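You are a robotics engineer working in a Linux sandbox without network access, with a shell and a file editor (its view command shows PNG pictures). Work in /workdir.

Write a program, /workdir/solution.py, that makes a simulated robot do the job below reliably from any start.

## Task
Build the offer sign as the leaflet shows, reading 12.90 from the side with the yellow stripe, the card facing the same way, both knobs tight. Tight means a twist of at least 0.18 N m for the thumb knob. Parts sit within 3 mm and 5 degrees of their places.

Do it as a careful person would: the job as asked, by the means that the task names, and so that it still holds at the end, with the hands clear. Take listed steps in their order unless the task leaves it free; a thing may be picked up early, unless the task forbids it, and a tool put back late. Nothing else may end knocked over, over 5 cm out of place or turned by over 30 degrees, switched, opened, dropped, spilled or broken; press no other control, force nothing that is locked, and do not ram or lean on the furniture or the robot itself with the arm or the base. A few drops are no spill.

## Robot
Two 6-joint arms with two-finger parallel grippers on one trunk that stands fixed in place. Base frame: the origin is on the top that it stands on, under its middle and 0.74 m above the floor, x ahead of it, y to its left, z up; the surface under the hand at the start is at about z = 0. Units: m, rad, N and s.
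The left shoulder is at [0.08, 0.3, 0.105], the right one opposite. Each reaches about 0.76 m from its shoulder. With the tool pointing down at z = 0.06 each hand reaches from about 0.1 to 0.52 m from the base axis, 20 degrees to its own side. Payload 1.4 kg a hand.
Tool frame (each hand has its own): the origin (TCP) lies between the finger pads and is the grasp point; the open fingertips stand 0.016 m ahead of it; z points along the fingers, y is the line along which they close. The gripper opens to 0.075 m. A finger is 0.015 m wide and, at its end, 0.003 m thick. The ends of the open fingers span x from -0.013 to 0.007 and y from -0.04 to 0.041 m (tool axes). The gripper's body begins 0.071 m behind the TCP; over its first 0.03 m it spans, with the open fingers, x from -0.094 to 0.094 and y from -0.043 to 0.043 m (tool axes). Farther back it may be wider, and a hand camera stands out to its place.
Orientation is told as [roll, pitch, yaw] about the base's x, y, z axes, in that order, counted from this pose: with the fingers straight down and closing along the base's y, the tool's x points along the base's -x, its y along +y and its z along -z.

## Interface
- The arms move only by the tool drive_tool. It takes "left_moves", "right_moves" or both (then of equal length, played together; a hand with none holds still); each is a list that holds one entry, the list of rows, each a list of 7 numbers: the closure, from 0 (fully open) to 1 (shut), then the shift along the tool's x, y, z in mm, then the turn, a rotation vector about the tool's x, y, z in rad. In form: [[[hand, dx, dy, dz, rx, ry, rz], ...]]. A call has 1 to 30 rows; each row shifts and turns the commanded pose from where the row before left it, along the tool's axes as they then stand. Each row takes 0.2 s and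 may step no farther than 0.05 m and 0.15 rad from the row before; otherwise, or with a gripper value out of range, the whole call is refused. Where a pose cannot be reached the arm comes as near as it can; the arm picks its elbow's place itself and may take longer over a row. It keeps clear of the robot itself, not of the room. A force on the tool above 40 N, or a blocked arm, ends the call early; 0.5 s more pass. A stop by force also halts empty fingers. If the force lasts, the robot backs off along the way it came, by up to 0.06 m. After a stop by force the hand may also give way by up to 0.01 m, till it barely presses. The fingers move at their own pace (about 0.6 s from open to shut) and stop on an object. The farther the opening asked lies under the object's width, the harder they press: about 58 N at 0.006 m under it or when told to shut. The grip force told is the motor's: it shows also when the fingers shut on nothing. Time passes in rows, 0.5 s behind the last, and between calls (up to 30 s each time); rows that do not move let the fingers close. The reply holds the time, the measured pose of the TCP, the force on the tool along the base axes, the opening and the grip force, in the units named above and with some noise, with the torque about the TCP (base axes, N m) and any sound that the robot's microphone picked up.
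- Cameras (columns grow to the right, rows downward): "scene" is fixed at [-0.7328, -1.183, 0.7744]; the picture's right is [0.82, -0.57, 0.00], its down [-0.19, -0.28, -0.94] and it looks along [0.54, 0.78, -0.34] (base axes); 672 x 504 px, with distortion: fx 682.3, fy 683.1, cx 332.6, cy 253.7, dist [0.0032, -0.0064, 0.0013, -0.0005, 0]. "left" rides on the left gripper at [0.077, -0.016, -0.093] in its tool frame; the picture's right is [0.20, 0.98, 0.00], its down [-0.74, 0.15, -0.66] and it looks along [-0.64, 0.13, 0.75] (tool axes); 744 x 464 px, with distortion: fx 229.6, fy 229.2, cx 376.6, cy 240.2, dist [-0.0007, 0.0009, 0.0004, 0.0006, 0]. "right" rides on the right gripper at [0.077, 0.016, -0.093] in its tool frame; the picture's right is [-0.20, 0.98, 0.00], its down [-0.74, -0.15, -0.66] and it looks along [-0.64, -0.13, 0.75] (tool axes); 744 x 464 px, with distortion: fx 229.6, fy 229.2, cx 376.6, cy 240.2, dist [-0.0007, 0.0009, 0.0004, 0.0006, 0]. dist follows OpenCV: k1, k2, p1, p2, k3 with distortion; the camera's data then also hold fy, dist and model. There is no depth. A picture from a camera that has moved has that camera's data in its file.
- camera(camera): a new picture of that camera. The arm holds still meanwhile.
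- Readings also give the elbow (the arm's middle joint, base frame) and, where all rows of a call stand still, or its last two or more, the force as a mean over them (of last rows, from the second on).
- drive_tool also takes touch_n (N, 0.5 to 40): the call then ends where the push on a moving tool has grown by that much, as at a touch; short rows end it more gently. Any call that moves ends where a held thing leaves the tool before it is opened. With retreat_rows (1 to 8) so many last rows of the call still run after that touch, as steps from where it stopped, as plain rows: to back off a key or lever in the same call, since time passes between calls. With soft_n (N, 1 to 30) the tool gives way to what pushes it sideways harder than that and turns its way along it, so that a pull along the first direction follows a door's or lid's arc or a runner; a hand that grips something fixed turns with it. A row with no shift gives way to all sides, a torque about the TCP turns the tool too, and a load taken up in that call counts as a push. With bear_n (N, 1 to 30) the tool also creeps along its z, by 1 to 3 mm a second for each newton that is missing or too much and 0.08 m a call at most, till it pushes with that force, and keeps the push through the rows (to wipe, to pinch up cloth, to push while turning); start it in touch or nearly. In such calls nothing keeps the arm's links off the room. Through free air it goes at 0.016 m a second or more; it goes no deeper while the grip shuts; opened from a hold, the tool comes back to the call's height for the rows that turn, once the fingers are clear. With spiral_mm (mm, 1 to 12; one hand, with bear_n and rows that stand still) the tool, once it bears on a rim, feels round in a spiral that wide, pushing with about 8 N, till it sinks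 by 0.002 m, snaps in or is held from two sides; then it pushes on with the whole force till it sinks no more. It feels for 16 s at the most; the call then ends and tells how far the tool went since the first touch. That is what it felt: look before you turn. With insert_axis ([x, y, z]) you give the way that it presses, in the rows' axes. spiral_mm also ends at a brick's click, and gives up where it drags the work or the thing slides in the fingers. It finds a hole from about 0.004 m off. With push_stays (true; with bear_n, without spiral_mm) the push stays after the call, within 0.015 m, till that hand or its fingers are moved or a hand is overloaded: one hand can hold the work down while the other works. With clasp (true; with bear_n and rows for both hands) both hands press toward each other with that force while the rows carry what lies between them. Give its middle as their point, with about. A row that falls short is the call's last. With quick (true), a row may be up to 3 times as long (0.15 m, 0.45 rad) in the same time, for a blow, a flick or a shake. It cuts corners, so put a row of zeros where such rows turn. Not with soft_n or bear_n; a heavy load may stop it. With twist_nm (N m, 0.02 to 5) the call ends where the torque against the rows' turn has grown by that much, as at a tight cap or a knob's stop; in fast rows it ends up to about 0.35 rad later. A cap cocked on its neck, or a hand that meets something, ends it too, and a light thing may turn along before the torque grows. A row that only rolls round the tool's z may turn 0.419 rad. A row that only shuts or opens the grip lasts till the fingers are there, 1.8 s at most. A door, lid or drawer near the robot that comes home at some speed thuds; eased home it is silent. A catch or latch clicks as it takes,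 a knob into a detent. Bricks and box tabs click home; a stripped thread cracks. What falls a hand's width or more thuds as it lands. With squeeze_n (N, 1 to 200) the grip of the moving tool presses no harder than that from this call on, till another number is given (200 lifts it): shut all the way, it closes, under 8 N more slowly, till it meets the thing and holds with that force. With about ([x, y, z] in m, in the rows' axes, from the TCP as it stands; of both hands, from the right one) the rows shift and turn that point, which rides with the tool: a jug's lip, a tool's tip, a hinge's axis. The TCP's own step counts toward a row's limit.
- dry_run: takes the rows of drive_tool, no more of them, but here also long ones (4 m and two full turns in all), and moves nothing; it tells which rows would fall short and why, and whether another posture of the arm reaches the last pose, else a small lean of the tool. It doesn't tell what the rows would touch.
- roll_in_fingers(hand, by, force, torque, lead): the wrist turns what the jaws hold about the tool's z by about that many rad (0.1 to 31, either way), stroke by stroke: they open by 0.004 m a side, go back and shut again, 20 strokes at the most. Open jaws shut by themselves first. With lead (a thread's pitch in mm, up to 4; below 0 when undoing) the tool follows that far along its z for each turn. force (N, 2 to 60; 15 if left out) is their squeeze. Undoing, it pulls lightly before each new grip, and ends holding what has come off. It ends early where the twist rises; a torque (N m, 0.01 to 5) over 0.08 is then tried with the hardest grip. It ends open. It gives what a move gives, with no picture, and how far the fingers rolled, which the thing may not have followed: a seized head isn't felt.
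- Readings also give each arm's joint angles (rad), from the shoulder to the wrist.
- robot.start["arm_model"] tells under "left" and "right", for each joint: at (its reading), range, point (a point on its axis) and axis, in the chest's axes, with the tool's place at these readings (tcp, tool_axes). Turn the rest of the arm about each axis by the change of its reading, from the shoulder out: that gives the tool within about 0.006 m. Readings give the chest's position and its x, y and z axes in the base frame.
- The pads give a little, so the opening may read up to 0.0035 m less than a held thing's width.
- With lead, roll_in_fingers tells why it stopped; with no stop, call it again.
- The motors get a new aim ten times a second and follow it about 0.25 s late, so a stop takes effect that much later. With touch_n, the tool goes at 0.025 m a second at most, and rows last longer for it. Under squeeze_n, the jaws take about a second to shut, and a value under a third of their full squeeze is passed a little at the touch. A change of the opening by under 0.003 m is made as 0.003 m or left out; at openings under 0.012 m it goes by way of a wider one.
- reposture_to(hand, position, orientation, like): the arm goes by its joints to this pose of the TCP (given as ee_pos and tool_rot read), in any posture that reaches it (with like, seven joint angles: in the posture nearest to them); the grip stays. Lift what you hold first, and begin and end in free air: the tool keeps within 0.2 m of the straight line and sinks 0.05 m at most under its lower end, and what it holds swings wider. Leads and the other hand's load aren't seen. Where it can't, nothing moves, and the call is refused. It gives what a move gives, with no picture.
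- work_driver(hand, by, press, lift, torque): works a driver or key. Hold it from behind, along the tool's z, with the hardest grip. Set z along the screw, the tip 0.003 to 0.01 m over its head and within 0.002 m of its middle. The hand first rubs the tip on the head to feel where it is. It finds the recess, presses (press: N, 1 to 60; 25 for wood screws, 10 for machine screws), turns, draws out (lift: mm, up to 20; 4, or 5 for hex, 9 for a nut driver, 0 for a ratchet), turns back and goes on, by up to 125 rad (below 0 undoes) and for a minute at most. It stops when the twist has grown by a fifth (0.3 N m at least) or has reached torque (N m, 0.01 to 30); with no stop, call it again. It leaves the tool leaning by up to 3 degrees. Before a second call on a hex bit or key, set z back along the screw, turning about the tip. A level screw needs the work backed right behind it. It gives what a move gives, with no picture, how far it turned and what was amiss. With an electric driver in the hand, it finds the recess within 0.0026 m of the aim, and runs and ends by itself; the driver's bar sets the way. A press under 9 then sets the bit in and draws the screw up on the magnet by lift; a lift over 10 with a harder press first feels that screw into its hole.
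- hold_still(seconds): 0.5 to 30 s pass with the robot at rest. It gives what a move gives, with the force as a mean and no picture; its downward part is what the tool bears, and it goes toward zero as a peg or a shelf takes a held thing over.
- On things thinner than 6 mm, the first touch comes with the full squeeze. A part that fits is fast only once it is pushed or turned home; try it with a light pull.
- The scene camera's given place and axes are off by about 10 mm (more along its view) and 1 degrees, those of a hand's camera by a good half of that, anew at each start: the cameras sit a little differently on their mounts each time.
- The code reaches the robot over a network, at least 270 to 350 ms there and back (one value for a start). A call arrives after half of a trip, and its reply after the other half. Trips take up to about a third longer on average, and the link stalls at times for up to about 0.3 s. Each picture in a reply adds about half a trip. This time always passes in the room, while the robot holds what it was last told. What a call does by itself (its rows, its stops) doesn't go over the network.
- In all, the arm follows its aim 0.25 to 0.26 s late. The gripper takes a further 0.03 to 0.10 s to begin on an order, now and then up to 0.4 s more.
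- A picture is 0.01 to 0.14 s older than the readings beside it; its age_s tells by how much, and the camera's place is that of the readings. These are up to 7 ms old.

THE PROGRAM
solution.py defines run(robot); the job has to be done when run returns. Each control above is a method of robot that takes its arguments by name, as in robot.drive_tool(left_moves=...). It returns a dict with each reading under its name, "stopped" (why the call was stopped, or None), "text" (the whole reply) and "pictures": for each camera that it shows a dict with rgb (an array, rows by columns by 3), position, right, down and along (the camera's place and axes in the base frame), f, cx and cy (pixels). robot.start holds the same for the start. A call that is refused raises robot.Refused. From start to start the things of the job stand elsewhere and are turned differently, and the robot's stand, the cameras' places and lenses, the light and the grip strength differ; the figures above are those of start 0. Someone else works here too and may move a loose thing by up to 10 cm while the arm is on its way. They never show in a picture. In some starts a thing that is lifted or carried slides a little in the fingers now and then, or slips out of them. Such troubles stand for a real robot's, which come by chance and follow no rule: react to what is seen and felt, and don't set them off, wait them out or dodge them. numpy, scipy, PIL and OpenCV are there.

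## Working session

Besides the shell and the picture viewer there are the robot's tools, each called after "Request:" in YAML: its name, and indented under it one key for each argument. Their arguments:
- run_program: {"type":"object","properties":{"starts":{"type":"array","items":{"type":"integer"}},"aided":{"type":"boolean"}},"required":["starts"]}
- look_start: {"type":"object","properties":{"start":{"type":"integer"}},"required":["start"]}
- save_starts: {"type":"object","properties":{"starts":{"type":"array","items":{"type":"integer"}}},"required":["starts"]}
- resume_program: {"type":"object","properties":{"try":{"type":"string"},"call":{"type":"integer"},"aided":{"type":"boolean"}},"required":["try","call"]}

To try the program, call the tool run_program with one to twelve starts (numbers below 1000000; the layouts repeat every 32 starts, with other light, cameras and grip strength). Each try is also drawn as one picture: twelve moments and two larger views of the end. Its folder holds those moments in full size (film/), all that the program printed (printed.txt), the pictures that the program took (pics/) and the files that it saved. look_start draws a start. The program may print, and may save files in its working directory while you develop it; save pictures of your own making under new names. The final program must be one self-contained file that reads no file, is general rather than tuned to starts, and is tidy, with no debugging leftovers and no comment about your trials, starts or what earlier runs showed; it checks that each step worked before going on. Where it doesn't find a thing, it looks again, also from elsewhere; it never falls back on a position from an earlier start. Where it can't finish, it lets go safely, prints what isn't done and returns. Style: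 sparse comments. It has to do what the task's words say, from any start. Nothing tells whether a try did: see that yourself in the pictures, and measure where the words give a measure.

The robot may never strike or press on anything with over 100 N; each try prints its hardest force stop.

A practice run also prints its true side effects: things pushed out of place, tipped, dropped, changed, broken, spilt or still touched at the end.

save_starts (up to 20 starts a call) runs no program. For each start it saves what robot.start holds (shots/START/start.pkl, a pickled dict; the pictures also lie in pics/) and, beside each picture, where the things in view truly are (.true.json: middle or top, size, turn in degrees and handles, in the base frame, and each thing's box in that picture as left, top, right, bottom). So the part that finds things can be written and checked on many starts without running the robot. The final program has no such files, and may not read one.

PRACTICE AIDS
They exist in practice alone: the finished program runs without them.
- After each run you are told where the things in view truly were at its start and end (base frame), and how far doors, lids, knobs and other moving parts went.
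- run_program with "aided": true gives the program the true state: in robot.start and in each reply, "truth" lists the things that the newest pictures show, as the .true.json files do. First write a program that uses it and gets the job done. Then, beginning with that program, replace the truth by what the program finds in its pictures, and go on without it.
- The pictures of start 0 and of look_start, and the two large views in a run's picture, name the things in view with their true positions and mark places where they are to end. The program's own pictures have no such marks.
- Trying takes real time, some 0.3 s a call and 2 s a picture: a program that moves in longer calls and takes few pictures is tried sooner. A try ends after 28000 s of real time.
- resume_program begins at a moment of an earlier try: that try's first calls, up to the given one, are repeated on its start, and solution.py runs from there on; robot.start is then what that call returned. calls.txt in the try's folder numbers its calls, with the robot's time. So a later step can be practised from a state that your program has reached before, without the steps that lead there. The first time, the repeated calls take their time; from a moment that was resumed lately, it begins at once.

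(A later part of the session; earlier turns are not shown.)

```bash
cd /workdir && sed -n 120,213p src/h_plan.py; cat src/j1_survey.py src/j2_read.py
```

```text
        return self.gaps(arm, q, gap, [boxes], load, working, alone).min(1)

    def load_of(self, arm):
        return apply(arm.held.T, arm.held.shape.rim) if arm.held else None

    def route(self, arm, goal):
        """Corners of a joint path from the arm's posture to goal, found by growing a tree from either end."""
        boxes, load, ends = self.obstacles([arm.held]), self.load_of(arm), np.array([arm.goal, goal])
        levers = LEVERS + (0 if load is None else norm(load).max() / 2)
        gaps = partial(self.gaps, arm, gap=max(arm.gap, FULL_GAP * (1 - arm.closure)), load=load)
        if not within_limits(goal, 0):
            raise Trouble(f"out of the {arm.name} arm's reach")
        if gaps(ends, groups=[[LOW_THINGS]])[:, 0].min() > 0.014:
            boxes.append(LOW_THINGS)
        # Near an end the way may be as narrow as it is there, but only toward what makes it narrow.
        kinds = [3, 1] @ np.digitize(gaps(ends, groups=[[box] for box in boxes])[:, :len(boxes)], [0.012, 0.028])
        groups = [list(itertools.compress(boxes, kinds == kind)) for kind in set(kinds)]
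        room = gaps(ends, groups=groups)

        def lengths(a, b):
            return norm((a[:, None] - b) * levers)

        def free_share(a, b):
            counts = (norm((b - a) * levers) / 0.012).astype(int) + 2
            which = np.repeat(np.arange(len(b)), counts)
            t = np.concatenate([np.arange(1, count + 1) / count for count in counts])
            q = b[which] + (1 - t[:, None]) * (a - b)[which]
            needed = np.minimum((room + widening * lengths(q, ends)[..., None]).min(1) - 0.002, margin)
            blocked = (gaps(q, groups=groups) < needed).any(1)
            shares = np.ones(len(b))
            np.minimum.at(shares, which[blocked], (t - 1 / counts[which])[blocked])
            return shares

        def straightened(path):
            path, corners = np.array(path), []
            while len(path) > 1:
                path = path[1 + max(np.flatnonzero(free_share(path[0], path[1:]) == 1), default=0):]
                corners.append(path[0])
            return corners

        trees = [[[end]] for end in ends]
        for attempt in range(200):
            margin, widening = np.interp(attempt, [8, 70], [0.028, 0.012]), np.interp(attempt, [50, 110], [0.15, 0.005])
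            side = attempt % 2
            nodes, others = (np.array([path[-1] for path in trees[k]]) for k in (side, 1 - side))
            apart = lengths(nodes[-30:], others)
            k = apart.min(1).argsort()[:6]
            pairs = np.c_[k + len(nodes) - len(apart), apart.argmin(1)[k]]
            for a, b in pairs[free_share(nodes[pairs[:, 0]], others[pairs[:, 1]]) == 1][:1]:
                return straightened((trees[side][a] + trees[1 - side][b][::-1])[::1 - 2 * side])
            origins = nodes[RNG.integers(len(nodes), size=24)]
            tools, steps = arm.tool(origins[:8]), RNG.uniform(0, 0.08, (2, 8, 1))
            targets = np.vstack([arm.solve(shifted(tools, steps[0] * EZ - steps[1] * tools[:, :3, 2])),
                                 origins[8:] + 0.35 * RNG.normal(size=(16, 6)), RNG.choice(self.pools[arm], 6),
                                 mirrored(arm, PARK)])
            targets = targets[within_limits(targets)]
            apart = lengths(targets, nodes)
            parents = apart.argmin(1)
            steps = (targets - nodes[parents]) * np.minimum(0.15 / (apart.min(1) + 1e-6), 1)[:, None]
            shares = free_share(nodes[parents], nodes[parents] + steps)
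            trees[side] += [trees[side][k] + [nodes[k] + share * step]
                            for k, share, step in zip(parents, shares, steps) if share > 0.3]
        raise Trouble(f"no free way for the {arm.name} arm")

    def viewpoint(self, arm, points, merit, skip=(), taboo=()):
        """The posture from which the arm's camera sees points best, and its worth; taboo are further boxes.

        merit turns what shows (postures by points) and the rays from the points to the camera into a worth.
        """
        pool, picture = RNG.permutation(self.pools[arm])[:2500000 // len(points)], self.windows[arm]

        def view(q):
            cameras = arm.tool(q) @ arm.lens()
            shown = picture.lookup(picture.window, picture.pixels(apply(inv(cameras), points)))
            return shown, pos(cameras)[:, None] - points, q

        def worth(shown, rays, q):
            return merit(shown, rays, q) - 0.06 * norm((q - arm.goal) * LEVERS)

        pool = pool[np.argsort(-np.concatenate([worth(*view(q)) for q in np.array_split(pool, 16)]))]
        boxes, load, free = self.obstacles([arm.held]) + list(taboo), self.load_of(arm), []
        for q in np.array_split(pool[:3000], 15):
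            if len(free) < 60:
                free += list(q[self.clearance(arm, q, FULL_GAP, boxes, load) > 0.03])
        if not free:
            return arm.goal, -np.inf
        shown, rays, q = view(np.array(free[:80]))
        boxes, other = self.boxes([*skip, arm.held]), self.other(arm)
        own, sizes = arm.balls(q, FULL_GAP)
        for row, eye, centres in zip(shown, rays[:, 0] + points[0], own):
            balls = np.vstack([np.c_[centres, sizes][-LIMB_BALLS:], np.column_stack(other.balls(other.q, other.gap))])
            row *= ~(behind(eye, points, boxes, 0.001) | behind_balls(eye, points, balls))
        worths = worth(shown, rays, q)
        return q[worths.argmax()], worths.max()
# ---------------------------------------------------------------- looking the table over

# Postures of the left arm, high and close to its shoulder, for use before anything is known.
FIRST_LOOKS = np.array([[0.35, -0.55, 1.5, 1.43, 0.2, -1.8], [-0.1, -0.5, 1.5, 1.43, 0.5, -1.85],
                        [-0.6, -0.3, 1.25, 1.44, -0.12, 1.6], [0, -0.4, 1.45, 1.43, -0.5, 1.6],
                        [0.45, -0.55, 1.5, 1.43, -0.5, 1.6], [1.2, -0.5, 1.63, 1.3, -0.59, 1.58]])
BENCH = block((-0.62, 0.53), (-0.33, 0.47), (-1, 1))
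IN_HOLDER = {CARD: [(0, 0.024, 0.031)], POST: [(-0.03, -0.02, 0.079), (0.03, -0.02, 0.079)]}


class Surveyor(Planner):
    """Moves the cameras about to find the parts and to calibrate the arms on them."""

    def __init__(self, robot):
        super().__init__()
        self.drive, self.pictures = Driver(robot, self.arms), []
        self.holder, self.leaflet = self.add("holder", HOLDER), self.add("leaflet", LEAFLET)
        self.card, self.posts = self.add("card", CARD), [self.add("post", POST) for _ in range(2)]
        self.rails = [self.add("tile rail", TILE_RAIL), self.add("card rail", CARD_RAIL), self.add("top rail", TOP_RAIL)]
        self.tiles = [self.add("tile", TILES["2"]) for _ in TILES]
        self.knobs = [self.add("knob", KNOB) for _ in range(2)]
        self.stowed, self.tumbled = [*self.posts, self.card], set()

    def go(self, arm, q):
        self.drive.travel(arm, self.route(arm, q))

    def visit(self, arm, q):
        """Go to a viewpoint; one that can't be got to is not offered again."""
        try:
            self.go(arm, q)
        except Astray:
            raise
        except Trouble:
            self.pools[arm] = self.pools[arm][norm(self.pools[arm] - q) > 0.4]
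            return False
        return True

    def park(self, arm):
        if abs(arm.q - mirrored(arm, PARK)).max() > 0.06:
            self.go(arm, mirrored(arm, PARK))
        if arm.closure and not arm.held:
            self.drive.grip(arm, FULL_GAP)

    def snap(self, arm):
        self.pictures = self.pictures[-35:] + [self.drive.picture(arm)]
        return self.pictures[-1]

    def look(self, arm, things=None):
        return self.take_in(self.snap(arm), things)

    def best_view(self, points, merit, skip=()):
        """Take a picture of points with whichever camera can show them best. Gives its posture, None if neither can."""
        (q, worth), arm = max(((self.viewpoint(arm, points, merit, skip), arm) for arm in self.arms),
                              key=lambda option: option[0][1])
        if worth < 0.1:
            return None
        self.park(self.other(arm))
        if self.visit(arm, q):
            self.take_in(self.snap(arm), skip=skip)
        return q

    def vacant(self, points, margin=0):
        """Which points are clear of all known things, and on the bench by margin."""
        inside = (abs(apply(inv(self.base.T @ BENCH[0]), points.reshape(-1, 3))) < BENCH[1] - margin).all(1)
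        return inside.reshape(points.shape[:-1]) & (gaps_to_boxes(points, 0, self.boxes()) > 0.004)

    def room_for(self, shape, poses):
        return gaps_to_boxes(apply(poses, shape.rim), 0, self.boxes()).min(-1)

    def first_looks(self):
        for arm in self.arms:
            self.drive.rise(arm)
            self.park(arm)
        for arm in self.arms:
            for q in mirrored(arm, FIRST_LOOKS):
                self.go(arm, q)
                self.snap(arm)
            blurred = copy.copy(self.pictures[-1])
            blurred.rgb = np.median([picture.rgb for picture in self.pictures[-len(FIRST_LOOKS):]], 0)
            self.learn_lens(blurred)
            self.windows[arm] = self.pictures[-1]
            self.park(arm)

    def place_base(self):
        T, score, picture = max(((*self.find_base(picture), picture) for picture in self.pictures),
                                key=lambda hit: hit[1])
        if score < 0.55:
            raise Trouble("the base is not to be seen")
        self.put(self.base, frame(pos(T) * [1, 1, 0] + 0.018 * EZ, rot(2, yaw_of(T))), [0.03, 0.03, 0, 0, 0, 0.1])
        calibration = Calibration(self, self.base)
        for each in sorted(self.pictures, key=lambda each: each is not picture):
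            calibration.add(each)
        return calibration

    def calibrate(self, arm, calibration):
        """Look at the base from several sides."""
        points = apply(self.base.T, grid([-0.13, -0.06, 0, 0.06, 0.13], [-0.048, 0.048], [0]))
        used, found = [], 0

        def merit(shown, rays, q):
            middle = rays.mean(1)
            fresh = np.prod([ramp(norm(q - other), 0.3, 1.8) for other in used], 0)
            return shown.mean(1) ** 2 * ramp(norm(middle), 0.8, 0.25) * ramp(unit(middle)[:, 2], 0.2, 0.6) * fresh

        while found < 3 and len(used) < 6:
            used.append(self.viewpoint(arm, points, merit, [self.base])[0])
            found += self.visit(arm, used[-1]) and calibration.add(self.snap(arm))
        self.park(arm)

    def cover(self, centre, radius, times, use):
        """Take and use pictures till every spot of the bench within radius has shown well, so many times."""
        steps = np.arange(-radius, radius, min(radius / 4, 0.055))
        points = np.c_[centre[:2] + grid(steps, steps), np.full(len(steps) ** 2, 0.015)]
        points = points[self.vacant(points) & (norm(points[:, :2] - centre[:2]) < radius)
                        & (np.minimum(*(norm(points - arm.home) for arm in self.arms)) < 0.8)]

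        def quality(shown, rays):
            return shown * ramp(norm(rays), 0.7, 0.35) * ramp(unit(rays)[..., 2], 0.25, 0.55)

        def covered(picture):
            return quality(in_sight(picture, points, self.boxes()), pos(picture.pose()) - points)

        def merit(shown, rays, q):
            fresh = np.prod([ramp(norm(q - old.q), 0.1, 0.8) for old in self.pictures if old.arm is arm], 0)
            return 3 * fresh * np.clip(wanted, 0, quality(shown, rays)).mean(1)

        wanted = np.full(len(points), times) - sum(map(covered, self.pictures))
        for arm in sorted(self.arms, key=lambda arm: norm(arm.home - centre)):
            for _ in range(9):
                q, worth = self.viewpoint(arm, points, merit)
                if worth < 0.1:
                    break
                if self.visit(arm, q):
                    use(self.snap(arm))
                    wanted = wanted - covered(self.pictures[-1])
            self.park(arm)

    def assign(self, things, shapes, pictures, centre, radius, turns=UPRIGHT, least=0.38):
        """Give the things that are not placed yet the best of the hits for these shapes."""
        missing, hits = [thing for thing in things if thing.T is None], []

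        def fits_in(shape, T):
            spine = apply(T, grid(np.linspace(-0.4, 0.4, 9), [0], [0]) * shape.size)
            return self.vacant(spine).all() and self.room_for(shape, T) > -0.005

        for shape in shapes if missing else ():
            missing[0].shape = shape
            for T, score in self.hunt(shape, pictures, self.vacant, centre, radius, turns, len(missing) + 5):
                if score > 0.4 and fits_in(shape, T):
                    T = self.sharpen(shape, T, pictures)
                    hits.append((score * self.support(missing[0], T, pictures) * (0.95 + 0.05 * T[2, 2]), T, shape))
        for score, T, shape in sorted(hits, key=lambda hit: -hit[0]):
            if score > least and missing and fits_in(shape, T):
                note("hit %s %s" % (things[0].name, np.round(pos(T), 3)), score, None)
                missing[0].shape = shape
                self.settle_on(missing.pop(0), T, pictures)

    def best_hit(self, thing, groups, pictures):
        """The score and pose of the best match among groups of rough poses."""
        views, hits = [self.open_view(picture) for picture in pictures], []
        for poses in groups:
            T, score = self.polish(thing.shape, poses, pictures, views)
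            T = self.sharpen(thing.shape, T, pictures)
            hits.append((score * self.support(thing, T, pictures), T, poses))
        note(thing.name, [hit[0] for hit in hits], None)
        return max(hits, key=lambda hit: hit[0])

    def place_leaflet(self, pictures):
        spots = grid(np.arange(-0.3, 0.5, 0.025), np.arange(0.2, 0.42, 0.025), [-0.018])
        poses = self.base.T @ frame(spots) @ LEAFLET.resting(LEAFLET_LEAN)
        score, T, _ = self.best_hit(self.leaflet, np.array_split(poses, 6), pictures)
        if score > 0.15:
            self.settle_on(self.leaflet, T, pictures, [0.004, 0.004, 0.002, 0.005, 0.005, 0.02])

    def green_seen(self, T, pictures):
        """How much of the green picture on its front a card at T shows."""
        spots, total = apply(T, CARD.badge[1][:, :3]) - 0.001 * T[:3, 1], 0
        for picture in pictures:
            camera = picture.pose()
            facing = ramp(unit(pos(camera) - pos(T)) @ -T[:3, 1], 0.1, 0.4)
            green = picture.tint(GREEN, picture.pixels(apply(inv(camera), spots)))
            total += facing * (in_sight(picture, spots, self.boxes([self.card])) * (green - 0.2)).mean()
        return total

    def fill_holder(self, pictures):
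        """Place what still stands in the holder; the card tells which way round that is."""
        turns = frame(R=rot(2, np.array([0, np.pi])))
        groups = [way @ frame(IN_HOLDER[CARD][0]) @ turns for way in self.holder.T @ turns]
        poses = self.best_hit(self.card, groups, pictures)[2]
        self.holder.T = poses[0] @ inv(frame(IN_HOLDER[CARD][0]))
        note("green", [self.green_seen(T, pictures) for T in poses], None)
        self.settle_on(self.card, max(poses, key=lambda T: self.green_seen(T, pictures)), pictures, STANDING)
        for post, place in zip(self.posts, IN_HOLDER[POST]):
            if post in self.stowed:
                self.settle_on(post, self.holder.T @ frame(place), pictures, STANDING)

    def find_all(self, centre, least):
        if self.leaflet.T is None:
            self.place_leaflet(self.pictures)
        self.assign([self.holder], [HOLDER], self.pictures, centre, 0.65, least=least)
        if self.holder.T is not None and self.card.T is None:
            self.fill_holder(self.pictures)
        for rail in self.rails:
            self.assign([rail], [rail.shape], self.pictures, centre, 0.65, least=least)
        self.assign(self.tiles, [TILES[mark] for mark in ".19"], self.pictures, centre, 0.65)
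        self.assign(self.knobs, [KNOB], self.pictures, centre, 0.65, least=least)

    def survey(self):
        self.first_looks()
        calibration = self.place_base()
        self.pictures = []
        for arm in self.arms:
            self.calibrate(arm, calibration)
        centre = pos(self.base.T @ BENCH[0])
        self.cover(centre, 0.7, 3, calibration.add)
        self.pin(self.base)
        self.find_all(centre, 0.38)
        for times, least in ((4, 0.38), (6, 0.27)):
            if len(self.known()) < len(self.things):
                self.cover(centre, 0.7, times, self.take_in)
                self.find_all(centre, least)
        self.unseen = UNSEEN[1:] if self.leaflet.T is None else []
# ---------------------------------------------------------------- reading the tiles

def oval(x, z, half_width, half_height):
    return rot(2, np.arange(17) * np.pi / 8)[:, :2, 0] * (half_width, half_height) + (x, z)


# The pen strokes of the figures, in mm from the middle of a tile's face.
STROKES = {"1": [[(-6, 8), (0.5, 12), (0.5, -11)], [(-7, -11), (8, -11)]],
           "2": [[(-6.5, 6.5), (-5, 10), (0, 11.5), (4.5, 10), (6.2, 6), (4.5, 2), (-4, -5.5), (-6.8, -11), (7.5, -11)]],
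           "3": [[(-6.5, 7), (-4.5, 10.5), (0, 11.5), (4.5, 10), (6, 6), (4, 2), (-1.5, 0.5), (4, -1), (6.7, -5.5),
                  (5, -10), (0, -11.7), (-5, -10.2), (-7, -6.5)]],
           "9": [oval(-0.3, 4.3, 6.3, 7), [(6.5, 4), (6.5, -3), (4.5, -9.5), (0, -11.7), (-4, -10.5), (-6, -7.5)]],
           "0": [oval(0, 0, 6.5, 11.6)], ".": [oval(0, -11, 1, 1)]}
STROKES["6"] = [-np.array(stroke) for stroke in STROKES["9"]]
MARKS, PRICE = "".join(STROKES), "12.90"


@cache
def figure(mark):
    """The ink on a face, a pixel to the mm."""
    ink = np.zeros((47 * 8, 33 * 8), np.uint8)
    lines = [np.int32((np.array(stroke) * [1, -1] + [16.5, 23.5]) * 8) for stroke in STROKES[mark]]
    cv2.polylines(ink, lines, False, 255, 32)
    return cv2.resize(ink, (33, 47), interpolation=cv2.INTER_AREA).astype(np.float32) / 255


def misfits(picture, T, reach, boxes):
    """How much worse than a blank each mark fits the front of a tile at T, over reach mm to either side."""
    face = apply(T, grid(range(18, -19, -1), [-7], range(-reach, reach + 1))[:, ::-1] * MM)
    ray = apply(inv(T), pos(picture.pose())) + 0.007 * EY
    u = picture.pixels(apply(inv(picture.pose()), face)).reshape(37, -1, 2)
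    steps = np.array([u[18, 1] - u[18, 0], u[19, 0] - u[18, 0]])
    area = abs(np.linalg.det(steps))
    if ray[1] > -0.2 * norm(ray) or area < 0.14 or in_sight(picture, face[::7], boxes).mean() < 0.93:
        return np.zeros(len(MARKS))
    r, g, _ = cv2.split(picture.sample(u))
    ink = (r - g) / np.median(r)
    ink = (ink - ink.mean()).ravel()
    blur = np.exp(-0.5 * (norm(grid(range(-8, 9), range(-8, 9))[:, ::-1] @ steps) / 0.85) ** 2).reshape(17, 17)
    costs = []
    for mark in MARKS:
        model = cv2.filter2D(figure(mark), -1, blur / blur.sum())[:, 13 - reach:20 + reach]
        models = np.lib.stride_tricks.sliding_window_view(model, u.shape[:2]).reshape(-1, ink.size)
        models = models - models.mean(1, keepdims=True)
        depth = np.clip(models @ ink / (norm(models) ** 2 + 1e-6), 0.25, 0.8)
        costs.append(((ink - depth[:, None] * models) ** 2).mean(1).min())
    return 10 * min(area, 0.6) * np.log((np.array(costs) + 2e-4) / ((ink ** 2).mean() + 2e-4))


class Reader(Surveyor):
    """Tells the tiles apart, and their fronts from their backs."""

    def facings(self, tile, upright=True):
        """The poses that look the same as a tile's own but for the print."""
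        turns = rot(2, np.arange(0, 4, 1 if tile.shape is TILES["."] else 2) * QUARTER)
        return tile.T @ frame(R=turns if upright else np.concatenate([turns, turns @ rot(1, np.pi)]))

    def doubts(self, tile, poses):
        reach, boxes = (5 if tile.shape is TILES["."] else 12), self.boxes([tile])
        return np.array([sum(misfits(picture, T, reach, boxes) for picture in self.pictures) for T in poses])

    def look_at_fronts(self, poses, used):
        """Take a picture of as many of these tiles' fronts as can be; False if none can be shown."""
        points, fronts = apply(poses, -0.007 * EY), -poses[:, :3, 1]

        def merit(shown, rays, q):
            area = (unit(rays) * fronts).sum(-1) * (0.23 / np.maximum(norm(rays), 0.15)) ** 2
            fresh = np.prod([ramp(norm(q - other), 0.1, 0.6) for other in used], 0)
            return fresh * (shown * ramp(area, 0.12, 0.6)).sum(1)

        used.append(self.best_view(points + 0.003 * fronts, merit))
        return used[-1] is not None

    def read_tiles(self):
        """Give each tile its mark and turn it the right way round, with closer looks where needed."""
        tiles, used = [tile for tile in self.tiles if tile.T is not None], []
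        while True:
            poses = [self.facings(tile) for tile in tiles]
            doubts = [self.doubts(tile, ways) + 4 * ((tile.shape is TILES["."]) != (np.array([*MARKS]) == "."))
                      for tile, ways in zip(tiles, poses)]
            costs = np.array([doubt.min(0) for doubt in doubts])
            pairs, sure, unread = list(zip(*linear_sum_assignment(costs))), {}, []
            for i, k in pairs:
                rival = costs + 1e3 * np.outer(np.arange(len(tiles)) == i, np.arange(len(MARKS)) == k)
                lead = rival[linear_sum_assignment(rival)].sum() - costs[linear_sum_assignment(costs)].sum()
                sure[MARKS[k]] = min(lead, np.diff(np.sort(doubts[i][:, k]))[0])
                if min(sure[MARKS[k]], -costs[i, k]) < 3:
                    unread += list(poses[i][doubts[i].min(1) < 2.5])
            done = all(min(sure[MARKS[k]], -costs[i, k]) >= 3 for i, k in pairs if MARKS[k] in PRICE)
            note("read " + " ".join("%s:%.1f" % x for x in sure.items()), len(unread), None)
            if done or not unread or len(used) >= 10 or not self.look_at_fronts(np.array(unread), used):
                break
        if min(sure.get(mark, 0) for mark in PRICE) < 1.5:
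            raise Failure("the tiles can't all be read")
        for i, k in pairs:
            tiles[i].name, tiles[i].shape = "tile " + MARKS[k], TILES[MARKS[k]]
            self.settle_on(tiles[i], poses[i][doubts[i][:, k].argmin()], self.pictures)

    def read_again(self, tile):
        """Turn a tile that has been moved the right way round; False if its print can't be seen."""
        used, k = [], MARKS.index(tile.name[-1])
        while True:
            poses = self.facings(tile, upright=False)
            doubts = self.doubts(tile, poses)[:, k] * (0.88 + 0.12 * poses[:, 2, 2]) - 1.5 * poses[:, 2, 2]
            sure = doubts.min() < -3 and np.diff(np.sort(doubts))[0] > 2
            if sure or len(used) >= 4 or not self.look_at_fronts(poses[doubts <= max(doubts.min(), 2.5)], used):
                tile.T = poses[doubts.argmin()]
                return sure
```

```bash
cd /workdir && export OMP_NUM_THREADS=1 && python tools/build.py && python -c "import solution" && grep -n "note(\|keep(\|r1(\|open(\|pickle\|truth\|print(" solution.py; wc solution.py; python -m pyflakes solution.py 2>&1 | head; awk 'length>130' solution.py | wc -l; grep -n "#" solution.py | grep -v "^[0-9]*:# ------" | cut -c1-160; rm -rf bak/src_042; cp -r src bak/src_042; cp solution.py bak/solution_042.py
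```

```text
2991:                print(f"Not done: taking the {arm.name} hand away")
3001:        print("The sign is built.")
3003:        print(f"Not done: {', '.join(name for name, _ in steps)} ({error})")
  3004  18178 152968 solution.py
python3.13: No module named pyflakes
1
148:# Rows of an arm's calibration: per joint an offset, a drift, sag under weight, play against the
149:# travel, play under weight and a gain; then the mount's and the camera's six small errors.
1173:# The walls and the neighbouring kit, and what is assumed until the table has been looked over,
1174:# all in the frame of the sign's base.
1179:# The robot may refuse to bring these balls together.
1304:        # Near an end the way may be as narrow as it is there, but only toward what makes it narrow.
1549:# Postures of the left arm, high and close to its shoulder, for use before anything is known.
1774:# The pen strokes of the figures, in mm from the middle of a tile's face.
2042:# The hand reaches farthest where it leans until its camera nearly meets the table.
2700:# How far past the thing's middle and under its top the fingertips go, their push, the stroke's length and a cost.
2703:# A stroke's angles off the line to the shoulder; the hand's swings, pitches and rolls; the least room for the hand.
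```

```bash
cd /workdir && awk 'length>130{print FILENAME": "FNR": "$0}' src/*.py; python - <<'E'
import ast,collections,builtins
t=ast.parse(open('solution.py').read())
loads=collections.Counter(n.id for n in ast.walk(t) if isinstance(n,ast.Name) and isinstance(n.ctx,ast.Load))
attrs=collections.Counter(n.attr for n in ast.walk(t) if isinstance(n,ast.Attribute) and isinstance(n.ctx,ast.Load))
for n in ast.walk(t):
    if isinstance(n,(ast.FunctionDef,ast.ClassDef)) and not loads[n.name] and not attrs[n.name] and not n.name.startswith('__'): print('unused def',n.name)
    if isinstance(n,ast.Attribute) and isinstance(n.ctx,ast.Store) and not attrs[n.attr]: print('unused attr',n.attr,n.lineno)
    if isinstance(n,ast.FunctionDef):
        st={x.id for x in ast.walk(n) if isinstance(x,ast.Name) and isinstance(x.ctx,ast.Store)}|{a.arg for a in n.args.args}
        ld={x.id for x in ast.walk(n) if isinstance(x,ast.Name) and isinstance(x.ctx,ast.Load)}
        u=st-ld-{'_','self'}
        if u: print(n.name,u)
for n in t.body:
    if isinstance(n,ast.Assign):
        for x in ast.walk(n):
            if isinstance(x,ast.Name) and isinstance(x.ctx,ast.Store) and not loads[x.id]: print('unused const',x.id)
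stores={x.id for x in ast.walk(t) if isinstance(x,ast.Name) and isinstance(x.ctx,ast.Store)}|{a.arg for a in ast.walk(t) if isinstance(a,ast.arg)}|{n.name for n in ast.walk(t) if isinstance(n,(ast.FunctionDef,ast.ClassDef,ast.ExceptHandler))}|{a.asname or a.name for a in ast.walk(t) if isinstance(a,ast.alias)}
print('undefined',set(loads)-stores-set(dir(builtins)))
E
```

```text
src/q_rake.py: 9: FREEING = np.arange(-10, 10) * np.pi / 10, grid([-1.2, -0.6, 0, 0.6, 1.2], [-0.3, 0.1, 0.4, 0.7], np.arange(-2.4, 2.5, 0.6)), 0.004
viewpoint {'row'}
merit {'q'}
unused const SLACK
unused const GAIN
undefined set()
```

```bash
cd /workdir && export OMP_NUM_THREADS=1 && python - <<'E'
import sys; sys.path.insert(0,'tools')
from ed import *
rep('q_rake','FREEING = np.arange(-10, 10) * np.pi / 10, grid([-1.2, -0.6, 0, 0.6, 1.2], [-0.3, 0.1, 0.4, 0.7], np.arange(-2.4, 2.5, 0.6)), 0.004','''FREEING = (np.arange(-10, 10) * np.pi / 10,
           grid(np.linspace(-1.2, 1.2, 5), [-0.3, 0.1, 0.4, 0.7], np.linspace(-2.4, 2.4, 9)), 0.004)''',1)
E
python tools/build.py && python -c "import solution" && rm -rf bak/src_042 && cp -r src bak/src_042 && cp solution.py bak/solution_042.py; md5sum solution.py
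```

```text
3993202d08810621644af8970259071c  solution.py
```

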